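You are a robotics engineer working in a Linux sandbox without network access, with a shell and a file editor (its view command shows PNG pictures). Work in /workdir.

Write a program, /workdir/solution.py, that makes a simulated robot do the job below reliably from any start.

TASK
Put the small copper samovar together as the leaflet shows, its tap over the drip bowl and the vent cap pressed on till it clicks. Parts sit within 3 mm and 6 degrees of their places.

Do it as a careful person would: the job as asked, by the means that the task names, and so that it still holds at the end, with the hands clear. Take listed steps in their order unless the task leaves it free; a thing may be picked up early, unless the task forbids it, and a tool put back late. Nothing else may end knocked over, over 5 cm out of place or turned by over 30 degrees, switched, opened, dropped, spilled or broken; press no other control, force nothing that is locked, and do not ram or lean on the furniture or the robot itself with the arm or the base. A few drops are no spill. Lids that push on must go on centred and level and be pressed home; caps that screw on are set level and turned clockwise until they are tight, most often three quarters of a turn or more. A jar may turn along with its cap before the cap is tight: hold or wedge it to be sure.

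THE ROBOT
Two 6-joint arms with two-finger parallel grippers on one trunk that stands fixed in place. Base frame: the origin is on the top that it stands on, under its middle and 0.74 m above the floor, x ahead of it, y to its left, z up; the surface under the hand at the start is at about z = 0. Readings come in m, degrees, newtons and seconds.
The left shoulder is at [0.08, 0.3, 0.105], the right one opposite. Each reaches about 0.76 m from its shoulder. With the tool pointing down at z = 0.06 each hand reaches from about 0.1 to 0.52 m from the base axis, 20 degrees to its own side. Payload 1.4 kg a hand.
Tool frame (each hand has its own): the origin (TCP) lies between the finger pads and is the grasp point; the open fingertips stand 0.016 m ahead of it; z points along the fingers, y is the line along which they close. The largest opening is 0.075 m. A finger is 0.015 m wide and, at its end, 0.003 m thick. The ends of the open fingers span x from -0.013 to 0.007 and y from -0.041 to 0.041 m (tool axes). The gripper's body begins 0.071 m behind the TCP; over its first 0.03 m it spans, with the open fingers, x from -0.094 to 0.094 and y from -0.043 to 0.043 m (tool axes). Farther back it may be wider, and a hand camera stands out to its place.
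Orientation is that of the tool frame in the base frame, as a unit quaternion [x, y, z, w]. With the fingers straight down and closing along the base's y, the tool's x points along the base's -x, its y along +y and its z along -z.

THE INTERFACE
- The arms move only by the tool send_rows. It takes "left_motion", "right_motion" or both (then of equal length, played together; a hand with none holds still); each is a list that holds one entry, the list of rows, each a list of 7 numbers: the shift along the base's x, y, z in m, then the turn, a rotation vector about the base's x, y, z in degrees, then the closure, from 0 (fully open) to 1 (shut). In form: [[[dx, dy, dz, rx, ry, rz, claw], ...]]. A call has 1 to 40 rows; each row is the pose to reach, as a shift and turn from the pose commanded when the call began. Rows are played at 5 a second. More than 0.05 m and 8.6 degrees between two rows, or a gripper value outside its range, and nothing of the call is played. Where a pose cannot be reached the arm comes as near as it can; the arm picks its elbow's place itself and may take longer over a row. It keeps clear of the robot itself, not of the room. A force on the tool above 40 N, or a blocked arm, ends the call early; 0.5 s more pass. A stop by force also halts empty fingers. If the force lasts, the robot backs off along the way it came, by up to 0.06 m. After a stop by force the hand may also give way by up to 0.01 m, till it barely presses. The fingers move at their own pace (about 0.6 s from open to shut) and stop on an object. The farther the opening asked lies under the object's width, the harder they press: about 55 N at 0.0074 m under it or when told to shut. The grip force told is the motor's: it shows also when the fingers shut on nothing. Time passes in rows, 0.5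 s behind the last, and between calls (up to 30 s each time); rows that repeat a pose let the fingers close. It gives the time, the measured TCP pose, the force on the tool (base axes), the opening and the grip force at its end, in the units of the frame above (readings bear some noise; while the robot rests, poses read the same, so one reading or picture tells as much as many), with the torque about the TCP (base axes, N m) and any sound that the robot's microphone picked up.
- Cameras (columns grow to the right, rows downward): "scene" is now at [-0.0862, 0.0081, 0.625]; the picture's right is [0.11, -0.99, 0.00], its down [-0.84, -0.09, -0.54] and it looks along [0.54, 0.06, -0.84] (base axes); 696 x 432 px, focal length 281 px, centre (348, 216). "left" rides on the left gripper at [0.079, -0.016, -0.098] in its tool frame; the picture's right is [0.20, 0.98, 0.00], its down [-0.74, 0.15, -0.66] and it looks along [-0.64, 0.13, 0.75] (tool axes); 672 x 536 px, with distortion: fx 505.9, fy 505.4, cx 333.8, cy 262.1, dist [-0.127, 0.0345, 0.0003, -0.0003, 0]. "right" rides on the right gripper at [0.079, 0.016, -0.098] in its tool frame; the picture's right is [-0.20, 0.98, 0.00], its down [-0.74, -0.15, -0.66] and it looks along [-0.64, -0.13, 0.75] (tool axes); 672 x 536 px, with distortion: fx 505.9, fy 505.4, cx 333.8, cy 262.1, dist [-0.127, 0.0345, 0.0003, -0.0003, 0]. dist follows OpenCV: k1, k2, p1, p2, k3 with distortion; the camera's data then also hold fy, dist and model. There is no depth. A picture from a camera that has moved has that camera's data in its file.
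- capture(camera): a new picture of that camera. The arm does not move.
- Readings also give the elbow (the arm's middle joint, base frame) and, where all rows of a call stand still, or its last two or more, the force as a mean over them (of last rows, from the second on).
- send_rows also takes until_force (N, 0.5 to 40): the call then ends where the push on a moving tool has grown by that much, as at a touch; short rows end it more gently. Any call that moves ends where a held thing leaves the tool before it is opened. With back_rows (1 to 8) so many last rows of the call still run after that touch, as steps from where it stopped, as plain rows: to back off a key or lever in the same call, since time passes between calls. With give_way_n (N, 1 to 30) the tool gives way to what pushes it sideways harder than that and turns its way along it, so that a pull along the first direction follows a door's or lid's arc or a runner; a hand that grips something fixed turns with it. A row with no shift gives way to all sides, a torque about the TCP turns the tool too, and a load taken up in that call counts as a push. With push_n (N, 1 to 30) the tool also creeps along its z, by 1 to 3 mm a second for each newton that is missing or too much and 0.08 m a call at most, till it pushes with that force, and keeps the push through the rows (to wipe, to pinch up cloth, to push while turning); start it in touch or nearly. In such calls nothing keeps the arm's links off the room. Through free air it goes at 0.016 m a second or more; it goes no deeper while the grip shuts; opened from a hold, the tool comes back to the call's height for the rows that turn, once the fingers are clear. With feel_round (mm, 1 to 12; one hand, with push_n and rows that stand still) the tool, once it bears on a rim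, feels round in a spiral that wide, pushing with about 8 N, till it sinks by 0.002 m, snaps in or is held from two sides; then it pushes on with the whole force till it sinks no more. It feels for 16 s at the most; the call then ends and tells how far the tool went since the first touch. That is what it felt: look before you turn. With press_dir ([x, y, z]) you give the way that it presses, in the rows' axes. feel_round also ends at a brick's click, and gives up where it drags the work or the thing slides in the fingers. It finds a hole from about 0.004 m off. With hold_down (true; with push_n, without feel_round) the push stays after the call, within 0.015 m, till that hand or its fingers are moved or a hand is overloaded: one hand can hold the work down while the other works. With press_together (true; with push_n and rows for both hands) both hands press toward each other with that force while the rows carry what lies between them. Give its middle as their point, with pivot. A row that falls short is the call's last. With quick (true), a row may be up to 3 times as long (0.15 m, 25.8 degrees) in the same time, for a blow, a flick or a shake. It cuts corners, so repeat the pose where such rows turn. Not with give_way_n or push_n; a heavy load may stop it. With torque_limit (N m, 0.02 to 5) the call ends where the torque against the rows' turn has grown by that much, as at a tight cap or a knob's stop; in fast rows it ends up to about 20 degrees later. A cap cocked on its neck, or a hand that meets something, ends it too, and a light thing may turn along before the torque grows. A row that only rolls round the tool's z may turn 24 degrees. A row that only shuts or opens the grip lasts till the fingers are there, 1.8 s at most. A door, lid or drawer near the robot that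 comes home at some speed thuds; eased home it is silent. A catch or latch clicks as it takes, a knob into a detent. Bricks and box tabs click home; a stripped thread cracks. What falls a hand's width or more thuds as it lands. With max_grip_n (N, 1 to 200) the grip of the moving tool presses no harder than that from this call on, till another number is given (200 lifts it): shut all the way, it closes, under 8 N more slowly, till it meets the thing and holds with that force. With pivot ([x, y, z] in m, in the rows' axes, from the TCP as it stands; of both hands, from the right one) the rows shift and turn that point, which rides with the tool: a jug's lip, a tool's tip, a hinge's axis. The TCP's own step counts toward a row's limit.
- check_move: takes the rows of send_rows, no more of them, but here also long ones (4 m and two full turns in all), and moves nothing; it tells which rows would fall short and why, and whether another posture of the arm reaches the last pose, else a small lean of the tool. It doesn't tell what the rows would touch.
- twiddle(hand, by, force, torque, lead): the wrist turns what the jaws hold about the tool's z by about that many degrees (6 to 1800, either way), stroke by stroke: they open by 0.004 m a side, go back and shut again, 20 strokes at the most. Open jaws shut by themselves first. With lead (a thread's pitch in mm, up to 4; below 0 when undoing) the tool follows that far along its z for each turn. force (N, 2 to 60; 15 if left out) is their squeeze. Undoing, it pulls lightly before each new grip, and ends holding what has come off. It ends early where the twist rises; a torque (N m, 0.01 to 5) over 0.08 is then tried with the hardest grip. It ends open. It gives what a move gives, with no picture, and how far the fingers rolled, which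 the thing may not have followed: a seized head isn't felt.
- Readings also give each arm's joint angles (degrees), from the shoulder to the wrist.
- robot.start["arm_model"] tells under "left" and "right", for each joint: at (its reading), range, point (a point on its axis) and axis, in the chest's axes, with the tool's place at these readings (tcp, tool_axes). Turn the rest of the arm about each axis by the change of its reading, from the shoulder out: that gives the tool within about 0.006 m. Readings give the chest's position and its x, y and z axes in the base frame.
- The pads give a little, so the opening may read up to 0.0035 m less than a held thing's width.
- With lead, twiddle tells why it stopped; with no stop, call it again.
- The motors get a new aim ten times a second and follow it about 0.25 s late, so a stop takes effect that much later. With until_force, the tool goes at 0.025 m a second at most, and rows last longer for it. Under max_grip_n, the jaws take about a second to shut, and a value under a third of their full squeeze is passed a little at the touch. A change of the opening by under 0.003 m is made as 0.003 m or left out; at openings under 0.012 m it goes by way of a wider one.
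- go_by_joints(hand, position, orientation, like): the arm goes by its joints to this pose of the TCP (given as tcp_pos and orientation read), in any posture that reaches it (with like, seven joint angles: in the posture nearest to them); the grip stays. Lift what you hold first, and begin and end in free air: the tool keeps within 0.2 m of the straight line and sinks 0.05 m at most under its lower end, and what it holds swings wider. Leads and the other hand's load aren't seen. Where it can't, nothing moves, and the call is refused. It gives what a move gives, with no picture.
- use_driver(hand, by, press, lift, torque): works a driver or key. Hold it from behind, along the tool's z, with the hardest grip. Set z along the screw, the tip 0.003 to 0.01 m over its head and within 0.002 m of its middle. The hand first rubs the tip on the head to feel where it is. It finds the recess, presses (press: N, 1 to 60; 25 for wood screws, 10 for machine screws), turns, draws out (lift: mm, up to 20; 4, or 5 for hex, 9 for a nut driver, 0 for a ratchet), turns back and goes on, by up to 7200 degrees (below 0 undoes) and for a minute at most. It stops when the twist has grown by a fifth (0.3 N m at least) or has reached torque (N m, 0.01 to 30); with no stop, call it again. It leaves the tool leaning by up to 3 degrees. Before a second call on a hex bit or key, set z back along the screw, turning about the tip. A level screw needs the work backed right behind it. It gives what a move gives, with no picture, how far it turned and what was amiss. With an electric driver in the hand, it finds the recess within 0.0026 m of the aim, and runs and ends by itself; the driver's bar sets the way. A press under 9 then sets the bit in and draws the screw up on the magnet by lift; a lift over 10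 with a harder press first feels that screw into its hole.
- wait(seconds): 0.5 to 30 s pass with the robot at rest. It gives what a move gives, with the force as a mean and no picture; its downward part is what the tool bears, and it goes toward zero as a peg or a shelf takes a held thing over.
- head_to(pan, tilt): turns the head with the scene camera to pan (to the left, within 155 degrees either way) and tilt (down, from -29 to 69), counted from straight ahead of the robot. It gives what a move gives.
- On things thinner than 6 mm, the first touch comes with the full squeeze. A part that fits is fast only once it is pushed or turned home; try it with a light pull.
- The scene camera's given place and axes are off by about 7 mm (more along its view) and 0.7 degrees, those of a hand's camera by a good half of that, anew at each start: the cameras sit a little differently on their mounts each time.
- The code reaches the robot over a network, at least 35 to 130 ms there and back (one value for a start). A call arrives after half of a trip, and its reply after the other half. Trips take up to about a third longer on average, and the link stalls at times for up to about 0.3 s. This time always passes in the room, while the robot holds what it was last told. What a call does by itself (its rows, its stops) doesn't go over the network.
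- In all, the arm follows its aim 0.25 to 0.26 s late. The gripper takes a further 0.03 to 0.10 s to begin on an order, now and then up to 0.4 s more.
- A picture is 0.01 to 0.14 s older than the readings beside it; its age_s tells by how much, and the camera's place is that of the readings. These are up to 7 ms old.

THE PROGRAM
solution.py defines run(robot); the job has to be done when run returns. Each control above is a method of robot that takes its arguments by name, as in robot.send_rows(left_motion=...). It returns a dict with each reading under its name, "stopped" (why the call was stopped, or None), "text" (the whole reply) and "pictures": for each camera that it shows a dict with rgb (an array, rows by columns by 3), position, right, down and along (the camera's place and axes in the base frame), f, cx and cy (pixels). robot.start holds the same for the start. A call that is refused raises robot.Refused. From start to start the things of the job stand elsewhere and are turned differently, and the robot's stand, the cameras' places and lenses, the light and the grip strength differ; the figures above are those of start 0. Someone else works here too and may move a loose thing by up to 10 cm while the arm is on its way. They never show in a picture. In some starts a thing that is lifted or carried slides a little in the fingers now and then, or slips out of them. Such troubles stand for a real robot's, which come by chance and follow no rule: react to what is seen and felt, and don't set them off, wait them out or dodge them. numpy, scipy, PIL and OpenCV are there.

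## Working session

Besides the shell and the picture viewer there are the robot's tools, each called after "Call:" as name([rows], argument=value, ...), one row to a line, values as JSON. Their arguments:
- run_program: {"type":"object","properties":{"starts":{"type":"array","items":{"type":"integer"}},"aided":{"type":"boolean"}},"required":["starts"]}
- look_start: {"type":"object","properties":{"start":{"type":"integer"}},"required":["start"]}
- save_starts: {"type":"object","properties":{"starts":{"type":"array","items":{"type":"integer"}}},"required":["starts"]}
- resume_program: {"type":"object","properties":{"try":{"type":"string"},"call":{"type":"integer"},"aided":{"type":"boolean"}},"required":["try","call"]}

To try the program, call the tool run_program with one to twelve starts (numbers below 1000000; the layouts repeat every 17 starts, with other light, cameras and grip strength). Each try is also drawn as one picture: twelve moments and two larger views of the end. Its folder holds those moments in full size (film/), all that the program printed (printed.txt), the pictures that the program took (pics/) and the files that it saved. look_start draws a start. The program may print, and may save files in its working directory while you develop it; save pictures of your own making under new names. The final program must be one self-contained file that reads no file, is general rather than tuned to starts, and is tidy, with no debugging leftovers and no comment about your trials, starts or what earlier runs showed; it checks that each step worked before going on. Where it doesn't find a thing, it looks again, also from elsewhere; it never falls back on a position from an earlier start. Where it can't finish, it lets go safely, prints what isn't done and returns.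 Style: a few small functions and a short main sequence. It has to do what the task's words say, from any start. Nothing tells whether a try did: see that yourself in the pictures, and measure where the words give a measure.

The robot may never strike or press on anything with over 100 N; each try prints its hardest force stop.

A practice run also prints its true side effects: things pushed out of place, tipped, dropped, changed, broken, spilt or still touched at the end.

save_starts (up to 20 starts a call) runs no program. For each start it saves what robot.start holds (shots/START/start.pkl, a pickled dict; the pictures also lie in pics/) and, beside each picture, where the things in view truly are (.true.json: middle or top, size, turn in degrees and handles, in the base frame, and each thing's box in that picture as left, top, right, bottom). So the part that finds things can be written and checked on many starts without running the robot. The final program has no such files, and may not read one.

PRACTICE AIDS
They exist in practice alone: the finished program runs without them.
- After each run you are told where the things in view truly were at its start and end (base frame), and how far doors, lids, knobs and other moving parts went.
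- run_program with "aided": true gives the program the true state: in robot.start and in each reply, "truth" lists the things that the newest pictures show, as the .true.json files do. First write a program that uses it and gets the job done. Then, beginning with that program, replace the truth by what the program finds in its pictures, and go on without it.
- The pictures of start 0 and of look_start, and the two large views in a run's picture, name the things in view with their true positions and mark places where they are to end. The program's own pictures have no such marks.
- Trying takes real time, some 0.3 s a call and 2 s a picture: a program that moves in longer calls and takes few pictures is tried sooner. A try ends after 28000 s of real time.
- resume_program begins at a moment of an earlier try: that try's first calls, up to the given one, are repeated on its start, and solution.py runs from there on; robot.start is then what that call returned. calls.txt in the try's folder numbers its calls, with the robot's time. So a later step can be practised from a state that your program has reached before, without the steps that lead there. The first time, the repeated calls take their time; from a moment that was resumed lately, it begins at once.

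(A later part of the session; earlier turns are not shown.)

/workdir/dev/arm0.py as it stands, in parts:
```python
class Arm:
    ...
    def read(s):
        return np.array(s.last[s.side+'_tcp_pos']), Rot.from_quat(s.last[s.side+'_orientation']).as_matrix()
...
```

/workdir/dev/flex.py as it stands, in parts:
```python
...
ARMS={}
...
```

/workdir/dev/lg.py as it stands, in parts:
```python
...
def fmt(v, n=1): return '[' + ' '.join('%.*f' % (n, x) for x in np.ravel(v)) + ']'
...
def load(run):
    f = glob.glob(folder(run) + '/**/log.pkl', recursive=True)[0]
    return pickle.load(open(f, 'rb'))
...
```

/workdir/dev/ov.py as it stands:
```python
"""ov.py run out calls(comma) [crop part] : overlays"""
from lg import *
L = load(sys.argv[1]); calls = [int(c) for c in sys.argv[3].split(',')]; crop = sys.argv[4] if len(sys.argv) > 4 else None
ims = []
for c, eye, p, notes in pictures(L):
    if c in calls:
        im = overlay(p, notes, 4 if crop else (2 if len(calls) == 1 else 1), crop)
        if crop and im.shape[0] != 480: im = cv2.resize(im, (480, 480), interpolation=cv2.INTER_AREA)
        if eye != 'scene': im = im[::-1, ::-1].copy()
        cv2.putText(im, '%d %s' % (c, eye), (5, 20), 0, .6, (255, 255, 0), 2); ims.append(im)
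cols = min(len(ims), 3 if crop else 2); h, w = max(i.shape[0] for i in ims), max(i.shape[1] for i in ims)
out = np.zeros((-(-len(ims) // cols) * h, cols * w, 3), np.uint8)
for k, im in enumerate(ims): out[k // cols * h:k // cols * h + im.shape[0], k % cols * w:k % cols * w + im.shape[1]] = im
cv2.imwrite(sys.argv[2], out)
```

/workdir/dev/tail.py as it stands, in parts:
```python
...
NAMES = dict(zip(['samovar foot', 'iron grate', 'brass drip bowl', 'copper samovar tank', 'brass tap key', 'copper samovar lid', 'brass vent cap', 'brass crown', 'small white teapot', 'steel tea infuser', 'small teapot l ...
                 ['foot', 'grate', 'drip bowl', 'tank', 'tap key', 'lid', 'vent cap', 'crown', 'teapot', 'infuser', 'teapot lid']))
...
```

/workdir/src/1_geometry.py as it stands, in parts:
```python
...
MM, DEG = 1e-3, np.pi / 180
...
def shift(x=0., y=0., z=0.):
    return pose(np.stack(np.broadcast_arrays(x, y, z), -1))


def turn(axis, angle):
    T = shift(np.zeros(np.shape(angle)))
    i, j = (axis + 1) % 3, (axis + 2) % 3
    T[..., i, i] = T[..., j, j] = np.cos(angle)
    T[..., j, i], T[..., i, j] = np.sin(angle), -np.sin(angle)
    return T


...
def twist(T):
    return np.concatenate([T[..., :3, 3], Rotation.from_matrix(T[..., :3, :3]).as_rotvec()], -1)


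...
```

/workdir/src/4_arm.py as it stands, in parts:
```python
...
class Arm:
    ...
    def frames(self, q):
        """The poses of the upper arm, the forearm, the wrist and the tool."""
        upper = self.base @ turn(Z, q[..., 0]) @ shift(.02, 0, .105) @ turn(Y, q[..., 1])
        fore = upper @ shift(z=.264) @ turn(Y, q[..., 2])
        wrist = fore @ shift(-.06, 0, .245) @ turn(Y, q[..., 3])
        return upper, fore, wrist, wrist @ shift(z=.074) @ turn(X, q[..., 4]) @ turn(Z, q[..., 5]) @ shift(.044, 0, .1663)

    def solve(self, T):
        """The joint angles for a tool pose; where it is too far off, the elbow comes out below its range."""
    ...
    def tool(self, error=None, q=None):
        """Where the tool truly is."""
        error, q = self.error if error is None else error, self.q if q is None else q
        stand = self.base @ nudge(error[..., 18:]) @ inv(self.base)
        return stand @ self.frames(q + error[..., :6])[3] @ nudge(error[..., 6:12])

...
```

```bash
cd /workdir/dev; export OMP_NUM_THREADS=1; cat > flex2.py <<'EOF'
exec(open('flex.py').read().split('def feats')[0])
for k,a in ARMS.items():
    for q in (a.q, a.solve(shift(.38,0,.1)@turn(Z,.5*a.side)@turn(Y,np.pi-.3))):
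        d=a.tool(a.e0,q); n=a.frames(q)[3]; print(fmt((d-n)[:3,3]/MM),fmt(twist(d@inv(n))[3:]/DEG),end='   ')
    print()
EOF
python3 flex2.py
```

```text
[-0.3 0.4 -1.8] [1.5 1.4 -1.8]   [2.4 4.3 -6.3] [3.2 -0.3 -1.3]   
[-0.2 0.4 -1.4] [0.3 1.3 -0.0]   [1.3 -4.8 -5.8] [-1.3 1.0 0.1]   
[0.4 -0.5 -1.0] [0.1 -1.1 -1.4]   [-0.4 -3.1 -1.8] [0.1 -1.1 -1.4]   
[0.1 -0.3 -1.3] [2.6 -0.6 3.2]   [-0.5 -0.7 -3.6] [0.7 0.8 3.8]   
[-1.3 0.7 -1.7] [-0.1 2.0 -2.5]   [2.8 7.8 -7.8] [2.8 1.2 -2.5]   
[-0.3 0.2 -1.0] [0.8 -2.6 -0.5]   [-4.0 6.5 -1.4] [1.4 -1.7 -0.2]   
[-1.3 0.1 -1.5] [0.7 0.9 1.0]   [0.2 3.2 -4.5] [1.3 0.2 1.1]   
[-0.0 -0.0 -2.3] [1.6 1.2 3.1]   [1.5 -5.5 -6.1] [-1.2 1.4 3.4]   
[-0.5 -0.9 -1.0] [-0.3 1.9 1.2]   [1.6 5.9 -6.0] [1.3 1.8 0.9]   
[-1.9 0.6 -1.2] [-0.5 2.1 1.0]   [3.1 -7.2 -9.4] [-3.3 1.0 1.0]   
```

```bash
cd /workdir/dev; export OMP_NUM_THREADS=1; cat > moves.py <<'EOF'
"""moves.py runs: things that moved though not handled"""
from lg import *
for run in sys.argv[1].split(','):
    L=load(run); last={}; handled=set(); cur=None
    for e in L:
        if e[0]=='note' and e[2]=='>pick': cur=e[3]['part']
        if e[0]=='note' and e[2]=='>take': handled.add(cur)
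        if e[0]=='call':
            for t in e[4].get('truth') or []:
                n=NAMES.get(t['name'],t['name'])
                if n in last and n not in handled and norm(np.subtract(t['centre'],last[n][1]['centre']))>.0025:
                    print(run,last[n][0],'-',e[1],'picking',cur,'moved',n,last[n][1]['centre'],'->',t['centre'],'yaw',last[n][1]['yaw'],t['yaw'],'tilt',t['tilt'])
                last[n]=e[1],t
EOF
python3 moves.py 010_start6,012_start1,012_start4,012_start7,012_start8; python3 ov.py 012_start1 /tmp/a.png 194,197,199; python3 lg.py 012_start1 see 190 202|cut -c1-150;  python3 lg.py 012_start4 see 297 306|cut -c1-150; python3 lg.py 012_start8 all 74 86|cut -c1-150
```

```text
012_start8 204 - 205 picking tap key moved foot [0.36, 0.01, 0.028] -> [0.364, 0.011, 0.028] yaw -90.0 -89.0 tilt 0
192 >take right
194  see r lid HELD ok 0.61 inn [-0.2 0.6 0.2] [0.1 0.1 0.0] sd [0.6 0.5 0.5]  
194 >put lid
197  see r lid HELD FAIL 0.21 inn [-0.5 -0.3 2.0] [-0.3 -0.6 0.9] sd [0.2 0.1 0.1]  
197 >line_up lid
199  see r lid HELD FAIL 0.19 inn [0.0 0.3 3.3] [0.6 0.2 1.5] sd [0.2 0.1 0.1]  
298 >take right
300  see r teapot HELD ok 0.36 inn [0.3 0.3 -0.1] [-0.1 0.8 0.0] sd [1.0 0.9 0.5]  
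300 >put teapot
303  see r teapot HELD FAIL 0.35 inn [0.1 -0.2 0.4] [0.0 -0.7 0.3] sd [0.2 0.2 0.1]  
303 >line_up teapot
305  see r teapot HELD FAIL 0.36 inn [0.4 -0.0 0.3] [0.1 -0.7 0.2] sd [0.2 0.2 0.1]  
74 >pick drip bowl
75  play l tool [262.1 353.4 81.5] lag [-0.1 -0.4 -2.7] [-0.2 0.5 -0.8] F [3.4 0.7 2.3] open 70.4 
76  play l tool [262.6 353.6 81.5] lag [0.4 -0.3 -2.7] [-0.2 0.4 -0.7] F [2.0 2.0 2.4] open 70.4 
77  see l drip bowl  ok 0.80 inn [-6.9 1.5 -4.7] [0.7 -0.1 -0.0] sd [1.3 2.0 0.9]  est-true [-1.1 3.8 -3.5]
78  play l tool [264.6 361.6 51.7] lag [-1.1 0.4 -0.1] [-0.4 0.2 0.1] F [-0.1 -1.3 2.4] open 70.4 
79  see l drip bowl  ok 0.70 inn [-0.4 1.0 -0.1] [0.5 -0.1 0.0] sd [0.5 0.5 0.5]  est-true [-1.8 3.7 -0.5]
80  play l tool [271.8 364.3 29.8] lag [-1.0 -0.1 -0.7] [-0.5 0.2 0.6] F [-1.6 -1.6 1.5] open 70.4 
81  play l tool [274.2 364.9 24.0] lag [-0.9 -1.4 0.3] [-0.5 0.1 0.5] F [0.5 -1.2 2.6] open 70.4 
82  play l tool [274.4 367.3 22.5] lag [-0.6 -0.3 -0.1] [-0.3 0.2 0.4] F [-0.3 -0.9 3.8] open 70.4 
83  play l tool [274.1 366.9 22.4] lag [-0.6 0.4 -0.7] [-0.2 0.2 0.3] F [4.0 0.2 0.9] open 70.4 
84  play l tool [274.4 366.3 22.1] lag [-0.3 -0.3 -0.9] [-0.2 0.2 0.2] F [-0.8 -1.1 0.2] open 53.2 
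84 >take left
85  play l tool [274.4 367.1 82.1] lag [-0.3 0.6 -1.2] [-0.1 -0.1 0.4] F [-0.8 -1.0 -4.2] open 53.2 load [278.4 369.6 59.7] tilt 0.6
86  see l drip bowl HELD ok 0.67 inn [-0.6 0.5 1.6] [0.3 -0.1 0.2] sd [0.6 0.4 0.5]  
86 >put drip bowl
```

```bash
cd /workdir/dev; export OMP_NUM_THREADS=1; python3 - <<'EOF'
from lg import *
L=load('012_start8')
for e in L:
    if e[0]=='call' and 'out of reach' in e[4]['text']: print(e[1],[l[:400] for l in e[4]['text'].split('\n') if 'reach' in l], len(list(e[3].values())[0][0]))
EOF
python3 lg.py 012_start8 all 190 207|cut -c1-160;  python3 ov.py 012_start1 /tmp/a.png 194,197; python3 ov.py 012_start8 /tmp/b.png 193,195;python3 -c "
import cv2,numpy as np
cv2.imwrite('/tmp/a.png',np.vstack([cv2.imread('/tmp/a.png'),cv2.imread('/tmp/b.png')]))"
```

```text
98 ["left hand out of reach, approached as far as the arm can: row 1 (row 1: the arm can't take that pose from this posture; short by 0.0 m and 3.0 degrees)"] 3
190  see r tap key HELD ok 0.60 inn [-0.9 -0.1 0.5] [0.4 -0.2 -0.9] sd [0.5 0.9 0.6]  
190 >put tap key
191  play r tool [315.9 2.6 136.3] lag [-1.4 0.2 -1.4] [-0.2 0.4 0.6] F [-5.6 -4.4 -3.4] open 5.0 load [315.4 9.5 101.1] tilt 0.5
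192  play r tool [315.8 2.7 136.4] lag [-1.5 0.3 -1.3] [-0.3 0.5 0.5] F [-4.1 -4.4 -3.0] open 5.0 load [315.2 9.5 101.2] tilt 0.6
193  see r tap key HELD ok 0.66 inn [-0.1 -0.6 0.4] [1.0 -0.7 -0.1] sd [0.2 0.6 0.3]  
193  see r tank  FAIL 0.29 inn [-4.3 3.5 -0.8] [2.9 2.3 4.1] sd [1.0 1.0 0.8]  est-true [4.1 -5.1 1.3]
193 >line_up tap key
194  play r tool [317.3 2.7 133.0] lag [-1.5 0.3 0.2] [-0.2 0.3 0.4] F [-1.1 -0.6 2.7] open 5.0 load [317.1 9.5 97.9] tilt 0.1
195  see r tap key HELD ok 0.66 inn [-0.1 -0.7 0.6] [0.9 -0.5 -0.1] sd [0.2 0.5 0.3]  
195  see r tank  FAIL 0.34 inn [-4.5 3.2 -1.3] [3.4 2.7 4.7] sd [1.0 1.0 0.8]  est-true [4.1 -5.1 1.3]
196  play r tool [317.0 2.5 124.9] lag [-1.8 -0.1 -0.4] [-0.0 0.3 0.4] F [0.2 1.5 2.2] open 5.0 load [316.7 9.1 89.8] tilt 0.3
197  play r tool [316.8 1.8 121.2] lag [-2.4 -1.1 0.3] [-0.1 0.5 0.2] F [1.7 2.1 5.2] open 5.0 load [316.4 8.4 86.1] tilt 0.3
198  play r tool [316.2 2.3 121.1] lag [-3.6 -1.6 0.9] [-0.0 0.5 0.3] F [-0.6 -1.0 3.5] open 5.0 load [315.8 8.9 86.0] tilt 0.4
199  play r tool [317.3 2.5 120.9] lag [-3.8 -1.9 1.3] [-0.0 0.4 0.2] F [-6.0 -4.1 -0.4] open 5.0 load [317.0 9.1 85.8] tilt 0.3
199 >lower tap key
200  play r tool [318.6 4.4 116.0] lag [-2.6 -0.3 3.5] [0.2 0.3 0.1] F [-0.4 -1.0 4.3] open 5.0 load [318.3 11.2 81.0] tilt 0.5
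201  play r tool [313.3 4.2 109.3] lag [-7.3 0.5 3.8] [0.6 1.6 0.4] F [-0.4 0.6 7.2] open 5.0 load [312.2 11.2 74.4] tilt 1.6
202  play r tool [313.6 1.8 101.4] lag [-9.9 -0.8 2.8] [0.2 2.1 0.1] F [-1.8 1.0 7.6] open 5.0 load [312.2 8.6 66.4] tilt 1.9
203  play r tool [315.6 1.6 99.9] lag [-10.7 -1.6 4.4] [0.4 2.2 -0.1] F [-5.9 -1.8 9.8] open 5.0 load [314.3 8.5 65.0] tilt 2.0
204  play r tool [315.5 1.5 99.0] lag [-12.5 -2.2 6.5] [0.3 2.3 0.0] F [-11.0 -4.2 13.7] open 5.0 load [314.1 8.4 64.1] tilt 2.1
204 >retreat right
205  play r tool [312.5 -0.1 94.0] lag [-15.5 -3.7 1.2] [-0.7 3.9 -0.2] F [-10.6 -4.7 3.3] open 14.4 load [310.1 6.2 59.0] tilt 3.6
206  play r tool [329.7 -26.2 148.0] lag [-1.5 2.1 -1.1] [0.2 0.5 -0.0] F [-0.2 0.5 -3.5] open 15.2 
207  see r tap key  ok 0.41 inn [5.5 7.9 1.9] [-2.8 -7.4 2.7] sd [1.1 1.2 2.0] MOVED est-true [-1.1 10.6 9.7]
```

View /tmp/a.png

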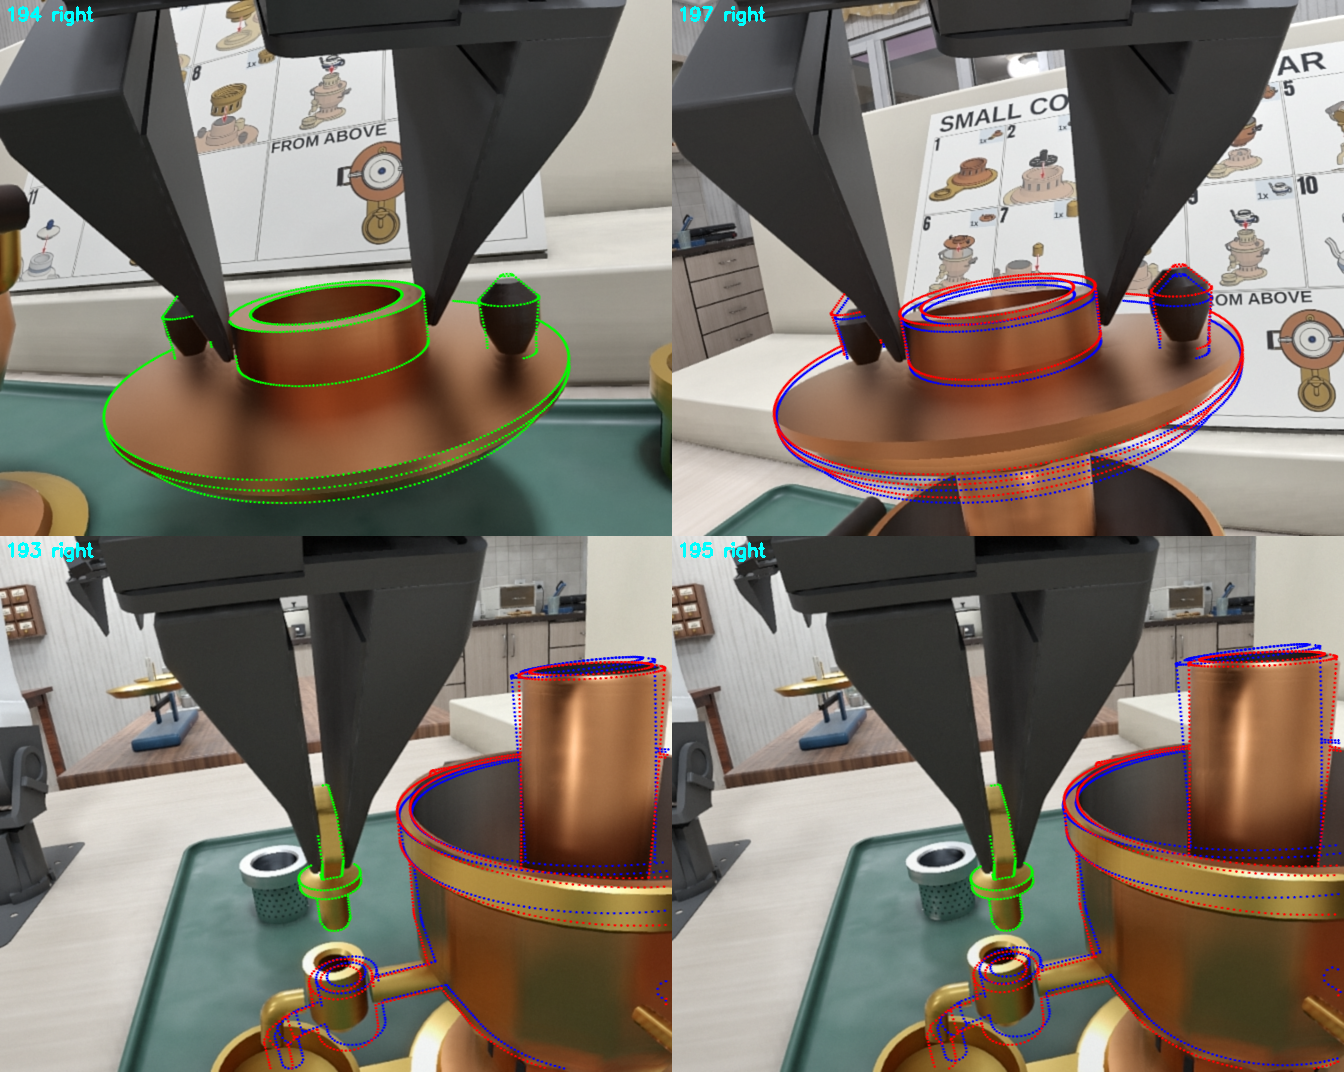

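```bash
cd /workdir; ls; ls src dev runs; wc -l src/*.py; cat build.sh
```

```text
__pycache__
build.sh
dev
pics
runs
shots
show_true.py
solution.py
src
start0
dev:
aided.py
arm0.py
ba.py
base0.py
best.py
cal.pkl
cal0.py
cal1.py
cal2.py
crop.py
d1.py
ed.py
f0.py
f1.py
f2.py
flex.py
flex2.py
geo.py
kin.py
lg.py
match.py
models.py
mont.py
moves.py
o1
o2
obs0.pkl
obs_11.pkl
obs_14.pkl
obs_6.pkl
ov.py
plansim.py
poses_bowl.pkl
poses_cap.pkl
poses_crown.pkl
poses_foot.pkl
poses_grate.pkl
poses_infuser.pkl
poses_key.pkl
poses_lid.pkl
poses_pot.pkl
poses_tank.pkl
poses_top.pkl
sf.sh
shape_bowl.json
shape_cap.json
shape_crown.json
shape_finger.json
shape_foot.json
shape_grate.json
shape_infuser.json
shape_key.json
shape_lid.json
shape_pot.json
shape_tank.json
shape_top.json
shapefit.py
shapes.json
shapes.py
sv.py
t1.py
tail.py

runs:
002_start1
003_start1
004_start1
005_start11
006_start11
007_start1
007_start13
008_start11
008_start14
008_start6
009_start6
010_start6
011_start6
012_start1
012_start4
012_start7
012_start8

src:
1_geometry.py
2_parts.py
3_vision.py
4_arm.py
5_belief.py
6_plan.py
8_job.py
9_main.py
  200 src/1_geometry.py
  127 src/2_parts.py
  129 src/3_vision.py
  161 src/4_arm.py
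  134 src/5_belief.py
  167 src/6_plan.py
  208 src/8_job.py
   19 src/9_main.py
 1145 total
#!/bin/bash
# build.sh [dev files...]: src/*.py + given dev files -> solution.py
cd /workdir; cat src/[0-9]*.py > solution.py; for f in "$@"; do cat dev/$f.py >> solution.py; done; python3 -m py_compile solution.py
```

```bash
cd /workdir; cat src/1_geometry.py src/2_parts.py
```

```text
"""Puts the small copper samovar together, in the order of its leaflet.

Every part has a small solid model whose outline is fitted to the pictures. One Kalman filter holds where the parts
are and how far each arm and hand camera lies from its readings. A planner picks the hand, the grip and the way.
Lengths are in m (models in mm), angles in radians, and poses are 4 x 4 matrices in the base frame.
"""
import cv2
import numpy as np
from numpy.linalg import inv, norm
from scipy.linalg import block_diag
from scipy.sparse.csgraph import dijkstra
from scipy.spatial import ConvexHull, cKDTree
from scipy.spatial.transform import Rotation

MM, DEG = 1e-3, np.pi / 180
X, Y, Z = range(3)


class Trouble(Exception):
    """A step did not work out."""


# ---------------------------------------------------------------- poses

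def unit(v):
    return v / np.maximum(norm(v, axis=-1, keepdims=True), 1e-12)


def pose(p=(0, 0, 0), R=np.eye(3)):
    T = np.zeros(np.broadcast_shapes(np.shape(p)[:-1], np.shape(R)[:-2]) + (4, 4))
    T[..., :3, :3], T[..., :3, 3], T[..., 3, 3] = R, p, 1
    return T


def shift(x=0., y=0., z=0.):
    return pose(np.stack(np.broadcast_arrays(x, y, z), -1))


def turn(axis, angle):
    T = shift(np.zeros(np.shape(angle)))
    i, j = (axis + 1) % 3, (axis + 2) % 3
    T[..., i, i] = T[..., j, j] = np.cos(angle)
    T[..., j, i], T[..., i, j] = np.sin(angle), -np.sin(angle)
    return T


def apply(T, points):
    return points @ T[..., :3, :3].swapaxes(-1, -2) + T[..., None, :3, 3]


def nudge(step):
    """The pose for a shift and a rotation vector; twist undoes it."""
    return pose(step[..., :3], Rotation.from_rotvec(step[..., 3:]).as_matrix())


def twist(T):
    return np.concatenate([T[..., :3, 3], Rotation.from_matrix(T[..., :3, :3]).as_rotvec()], -1)


def adjoint(T):
    """Carries small twists out of the frame T."""
    R = T[:3, :3]
    return np.block([[R, np.cross(T[:3, 3], R.T).T], [0 * R, R]])


def spread(mm, degrees):
    """The covariance of a pose, from its standard deviations."""
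    return np.diag(np.r_[np.ones(3) * mm * MM, np.ones(3) * degrees * DEG] ** 2)


def yaw_of(T):
    return np.arctan2(T[1, 0] - T[0, 1], T[0, 0] + T[1, 1])


def tilt_of(T):
    return np.arccos(np.clip(T[..., 2, 2], -1, 1))


def upright(T):
    return pose(T[:3, 3]) @ turn(Z, yaw_of(T))


# ---------------------------------------------------------------- solids

def ring(radius, step):
    a = np.linspace(0, 2 * np.pi, max(8, int(2 * np.pi * radius / step)), endpoint=False)
    return np.c_[np.cos(a), np.sin(a), 0 * a]


def between(a, b, step):
    n = max(1, round(norm(b - a) / step))
    return a + np.outer((np.arange(n) + .5) / n, b - a)


class Lathe:
    """A turned solid. Its profile (r, z) runs counterclockwise; a third number says whether that ring shows."""

    def __init__(self, profile, at=(0, 0, 0), axis=(0, 0, 1)):
        self.rz = np.array([p[:2] for p in profile]) * MM
        z = unit(np.array(axis, float))
        x = unit(np.cross([0, 1, 0] if abs(z[1]) < .9 else [0, 0, 1], z))
        self.T = pose(np.array(at) * MM, np.c_[x, np.cross(z, x), z])
        self.back = inv(self.T)
        self.run = np.diff(self.rz, axis=0)
        self.normal = unit(self.run[:, ::-1] * [1, -1])
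        bend = (self.normal[1:] * self.normal[:-1]).sum(1)
        self.shows = [p[2] if len(p) > 2 else b < .82 for p, b in zip(profile[1:], bend)]

    def cloud(self, step):
        rings = np.vstack([self.rz] + [between(a, b, step) for a, b in zip(self.rz, self.rz[1:])])
        return apply(self.T, np.vstack([ring(r, step) * r + [0, 0, z] for r, z in rings]))

    def edges(self, eye, step):
        """Points and directions of the lines that face the eye."""
        e = apply(self.back, eye)[0]
        points, ways = [], []
        for i, (r, z) in enumerate(self.rz[1:-1]):
            u = ring(r, step)
            a, b = (nr * (u @ e - r) + nz * (e[2] - z) > 0 for nr, nz in self.normal[i:i + 2])
            u = u[a | b if self.shows[i] else a ^ b]
            points.append(u * r + [0, 0, z])
            ways.append(u[:, [1, 0, 2]] * [-1, 1, 0])
        for (r, z), (dr, dz), (nr, nz) in zip(self.rz, self.run, self.normal):
            cos = (nr * r + nz * (z - e[2])) / max(nr * norm(e[:2]), 1e-9)
            if nr > .05 and abs(cos) < .97 and np.hypot(dr, dz) > step / 2:
                for a in np.arctan2(e[1], e[0]) + np.arccos(cos) * np.array([1, -1]):
                    u = np.array([np.cos(a), np.sin(a), 0])
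                    start, way = r * u + [0, 0, z], dr * u + [0, 0, dz]
                    points.append(between(start, start + way, step))
                    ways.append(unit(way) + 0 * points[-1])
        return apply(self.T, np.vstack(points)), np.vstack(ways) @ self.T[:3, :3].T

    def hit(self, eye, points):
        """How far along each ray from the eye to a point the solid is first met (1 is at the point)."""
        e = apply(self.back, eye)[0]
        v = (apply(self.back, points) - e)[:, None]
        (nr, nz), (r0, z0) = self.normal.T, self.rz[:-1].T
        k0, k1 = nr * r0 - nz * (e[2] - z0), -nz * v[..., 2]
        a = nr ** 2 * (v[..., :2] ** 2).sum(-1) - k1 ** 2
        b = nr ** 2 * (v[..., :2] @ e[:2]) - k0 * k1
        root = np.sqrt(np.maximum(b * b - a * (nr ** 2 * (e[:2] @ e[:2]) - k0 ** 2), 0))
        t = np.array([-b + root, -b - root]) / np.where(abs(a) < 1e-14, 1e-14, a)
        met = e + t[..., None] * v
        dr, dz = np.hypot(met[..., 0], met[..., 1]) - r0, met[..., 2] - z0
        along = (dr * self.run[:, 0] + dz * self.run[:, 1]) / (self.run ** 2).sum(1)
        real = (t > 0) & (along >= 0) & (along <= 1) & (abs(nr * dr + nz * dz) < 1e-6)
        return np.where(real, t, np.inf).min((0, 2))


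class Block:
    """The convex hull of some corners; one that isn't drawn only hides what lies behind it."""

    def __init__(self, corners, drawn=True):
        hull = ConvexHull(np.array(corners) * MM)
        self.corners, self.faces, self.planes = hull.points, hull.simplices, hull.equations
        self.lines = [(np.delete(face, k), i, j) for i, face in enumerate(self.faces)
                      for k, j in enumerate(hull.neighbors[i])
                      if drawn and i < j and self.planes[i, :3] @ self.planes[j, :3] < .9995]

    def cloud(self, step):
        faces = self.corners[self.faces]
        return np.vstack([self.corners] + [between(a, p, step) for a, b, c in faces for p in between(b, c, step)])

    def edges(self, eye, step):
        front = self.planes @ np.r_[eye, 1] > 0
        points, ways = [np.zeros((0, 3))], [np.zeros((0, 3))]
        for (a, b), i, j in self.lines:
            if front[i] ^ front[j] or front[i] and self.planes[i, :3] @ self.planes[j, :3] < .5:
                points.append(between(self.corners[a], self.corners[b], step))
                ways.append(unit(self.corners[b] - self.corners[a]) + 0 * points[-1])
        return np.vstack(points), np.vstack(ways)

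    def hit(self, eye, points):
        rate = (points - eye) @ self.planes[:, :3].T
        t = -(self.planes @ np.r_[eye, 1]) / np.where(abs(rate) < 1e-12, 1e-12, rate)
        enter, leave = np.where(rate < 0, t, -np.inf).max(1), np.where(rate >= 0, t, np.inf).min(1)
        return np.where((enter < leave) & (enter > 0), enter, np.inf)


def box(xs, ys, zs, drawn=False):
    return Block([(x, y, z) for x in xs for y in ys for z in zs], drawn)


def tube(radius, *path):
    lengths = norm(np.diff(path, axis=0), axis=1)
    return [Lathe([(0, 0), (radius, 0, 0), (radius, n, 0), (0, n)], a, np.subtract(b, a))
            for a, b, n in zip(path, path[1:], lengths)]


def hidden(solids, eye, points):
    limit = 1 - .7 * MM / norm(points - eye, axis=1)
    return np.any([solid.hit(eye, points) < limit for solid in solids], 0)


def cloud(solids, step):
    """Points on the surface, about one in each cube of that size."""
    points = np.vstack([solid.cloud(step) for solid in solids])
    return points[np.unique(np.round(points / step), axis=0, return_index=True)[1]]


# ---------------------------------------------------------------- the samovar's parts

TRAY_FLOOR, WIDEST = 6 * MM, 75 * MM
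PITCHES = np.arange(-10, 51, 10) * DEG
HEADINGS = np.arange(24) * 15 * DEG
TURNS = turn(Z, HEADINGS)


class Part:
    """A part's frame stands at the middle of its underside; on the finished samovar all x axes point to the back.

    It sits at seat (mm) on its parent and first meets it entry mm above that. It is taken across width mm (for
    each of the HEADINGS, 0 where it can't be), with the fingertips tip mm above its underside, and it is the same
    after each 1 / folds of a turn.
    """

    def __init__(self, name, solids, parent=None, seat=(0, 0, 0), entry=0, width=0, tip=0, folds=len(HEADINGS)):
        self.name, self.solids, self.parent, self.folds = name, solids, parent, folds
        self.seat, self.entry, self.tip = np.array(seat) * MM, entry * MM, tip * MM
        self.widths = np.resize(width, len(HEADINGS)) * MM
        self.gaps = np.minimum(self.widths + 14 * MM, WIDEST)
        self.cloud, self.sparse = cloud(solids, 2.5 * MM), cloud(solids, 12 * MM)
        self.middle = np.array([0, 0, self.cloud[:, 2].max() / 2])
        self.radius = norm(self.cloud[:, :2], axis=1).max()
        self.turns = TURNS[::len(HEADINGS) // folds]
        self.grips = TURNS @ (shift(z=self.tip + 6 * MM * abs(np.sin(PITCHES))) @ turn(Y, np.pi - PITCHES)
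                              @ shift(z=-14 * MM))[:, None]
        self.doubt = np.zeros((6, 6))
        self.T = self.holder = None
        self.seated = False

    def where(self):
        return self.holder.tool() @ self.T if self.holder else self.T

    def home(self):
        """Where it belongs: on its parent as that now stands, and turned like the foot."""
        if not self.parent:
            return upright(self.T)
        return pose(apply(self.parent.T, self.seat)[0], self.parent.home()[:3, :3])

    def stray(self, mm, degrees, rise=.3, tilt=.2):
        """A covariance for its pose; a turn that can't be seen is left out."""
        return spread(np.r_[mm, mm, rise], np.r_[tilt, tilt, degrees if self.folds < len(HEADINGS) else 0])


def foot_solids():
    return [Lathe([(0, 0), (62, 0), (62, 4), (49.5, 4), (48, 8.7, 1), (34.4, 15, 0), (30.8, 22.7, 0), (30.8, 40.5, 0),
                   (33, 44), (25.9, 44, 1), (24.6, 42, 1), (24.6, 21.6), (0, 21.6)]),
            Lathe([(0, 0), (34, 0), (34, 4), (20.5, 4), (20.5, 10), (19.3, 10), (17.5, 8.5), (17.5, 4), (0, 4)],
                  (-108, 0, 0)),
            box((-50, -85), (-26, 26), (0, 4.8))]


def tank_solids():
    solids = [Lathe([(0, 0), (23.3, 0), (23.3, 5.8), (44.8, 20, 0), (53.2, 35.7, 0), (56.3, 53.1, 0), (56.3, 80),
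                     (58.9, 80), (58.9, 89.2), (54.8, 89.2), (54.8, 50), (40, 25), (19.7, 25), (19.7, 127.2),
                     (16.7, 128), (16.6, 128), (16.6, 60), (0, 60)]),
              Lathe([(0, 25), (5.9, 25), (9.7, 26.1), (9.7, 46.1), (6.2, 46.1), (6.2, 32), (0, 32)], (-84, 0, 0)),
              *tube(4, (-50, 0, 38), (-78, 0, 38)),
              *tube(3.6, (-90, 0, 34.2), (-101.6, 0, 32.3), (-107.3, 0, 28.5), (-107.3, 0, 17.1))]
    for y in (1, -1):
        solids.append(Lathe([(0, -19), (5.4, -19), (5.4, 19), (0, 19)], (0, 78.9 * y, 76.9), (1, 0, 0)))
        for x in (16, -16):
            solids += tube(2, (x, 55 * y, 58.5), (x, 73.6 * y, 61.2), (x, 78.9 * y, 73))
    return solids


def key_solids():
    corners = np.arange(7) * 2 * np.pi / 7
    return [Lathe([(0, 0), (3.6, 0), (4.5, 2), (4.5, 14), (8.8, 14), (8.8, 16.8), (3, 19.9), (0, 19.9)]),
            Block([(x, 14.3 * np.sin(a), 30.5 + 12.9 * np.cos(a)) for x in (-2.7, 2.7) for a in corners])]


def lid_solids():
    knob = [(0, 8), (5.8, 8), (5.8, 11.1, 0), (7, 21.3), (1.3, 27), (0, 27)]
    return [Lathe([(20.4, 22.6), (20.4, 0), (55.4, 0), (55.4, 5.6), (60, 5.6), (60, 7.6), (26, 9.7), (26, 22.6),
                   (20.4, 22.6), (20.4, 0)]),
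            Lathe(knob, (0, 47, 0)), Lathe(knob, (0, -47, 0)),
            Lathe([(0, 8), (3.8, 8), (3.8, 15.4), (0, 15.4)], (43.1, 0, 0))]


def teapot_solids():
    return [Lathe([(0, 0), (22.1, 0), (22.1, 8.2), (27.9, 11.8, 0), (35.7, 19.2, 1), (37.7, 31.1, 1), (34.2, 40, 0),
                   (23.2, 46.3), (23.2, 52.5, 1), (23.2, 56), (18.6, 56), (18.7, 54, 0), (18.7, 44), (30, 30),
                   (0, 12)]),
            *tube(4.5, (0, 33, 22.8), (0, 50, 29.3), (0, 54.6, 45.4), (0, 62.5, 52)),
            *tube(3.9, (0, -28, 41.9), (0, -51.6, 46.3), (0, -59, 41.5), (0, -60.8, 30.4), (0, -54.8, 21.9),
                  (0, -33, 18.1))]


def samovar():
    """The parts in the leaflet's order."""
    foot = Part('foot', foot_solids(), folds=1)
    grate = Part('grate', [Lathe([(0, 0), (23, 0), (23, 4.3), (6.1, 4.3), (6.1, 20.8), (5, 23), (0, 23)])],
                 foot, (0, 0, 22), entry=22, width=12.2, tip=8)
    bowl = Part('drip bowl', [Lathe([(0, 0), (16.8, 0), (16.8, 6), (28.2, 14), (28.2, 26), (25.5, 26), (25.5, 12.1),
                                     (0, 10)])],
                foot, (-108, 0, 4), entry=6, width=56.4, tip=8)
    tank = Part('tank', tank_solids(), foot, (0, 0, 34), entry=10, width=39.4, tip=94, folds=1)
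    key = Part('tap key', key_solids(), tank, (-84, 0, 32), entry=14, width=[28, 0, 0, 0, 0, 0, 5.4, 0, 0, 0, 0, 0],
               tip=21, folds=2)
    lid = Part('lid', lid_solids(), tank, (0, 0, 84), entry=44, width=52, tip=12, folds=1)
    cap = Part('vent cap', [Lathe([(0, 0), (7.6, 0), (7.6, 13.8), (2.9, 18), (0, 18)])],
               lid, (43.1, 0, 9), entry=7, width=15.2, tip=5)
    crown = Part('crown', [Lathe([(16.5, 28), (16.5, 18.7), (21.4, 18.7), (21.4, 0), (26.1, 0), (26.1, 19.7, 0),
                                  (30.1, 25.6), (30.1, 36), (25.1, 36), (23.2, 34), (23.2, 28), (16.5, 28),
                                  (16.5, 18.7)])],
                 tank, (0, 0, 108), entry=20, width=60.2, tip=20)
    teapot = Part('teapot', teapot_solids(), crown, (0, 0, 28), entry=8, width=46.4, tip=48, folds=1)
    infuser = Part('infuser', [Lathe([(0, 0), (16.4, 0), (17.8, .8), (17.8, 29.9), (23, 29.9), (23, 39), (16.1, 39),
                                      (14.8, 36.3), (14.8, 2.7), (0, 2.7)])],
                   teapot, (0, 0, 26), entry=30, width=46, tip=31)
    top = Part('teapot lid', [Lathe([(0, 0), (12.2, 0), (12.2, 6.1), (23, 6.1), (23, 7.9), (5.1, 11.3), (6.8, 22.8),
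                                     (4, 26), (0, 26)])],
               infuser, (0, 0, 33), entry=6, width=13.6, tip=13)
    return [foot, grate, bowl, tank, key, lid, cap, crown, teapot, infuser, top]


def furniture():
    """The tray's rim, the wooden block on it, and the ledge with the leaflet, from the tray's middle."""
    rim = [box((x - 8, x + 8), (-310, 310), (0, 20)) for x in (-157, 157)]
    rim += [box((-165, 165), (y - 8, y + 8), (0, 20)) for y in (-302, 302)]
    leaflet = Block([(x, y, z) for x, z in ((225, 60), (245, 60), (420, 325)) for y in (-260, 260)])
    return np.vstack([cloud(rim + [box((-145, -95), (-135, -85), (0, 30))], 4 * MM),
                      cloud([box((205, 260), (-600, 600), (0, 65)), leaflet], 12 * MM)])
```

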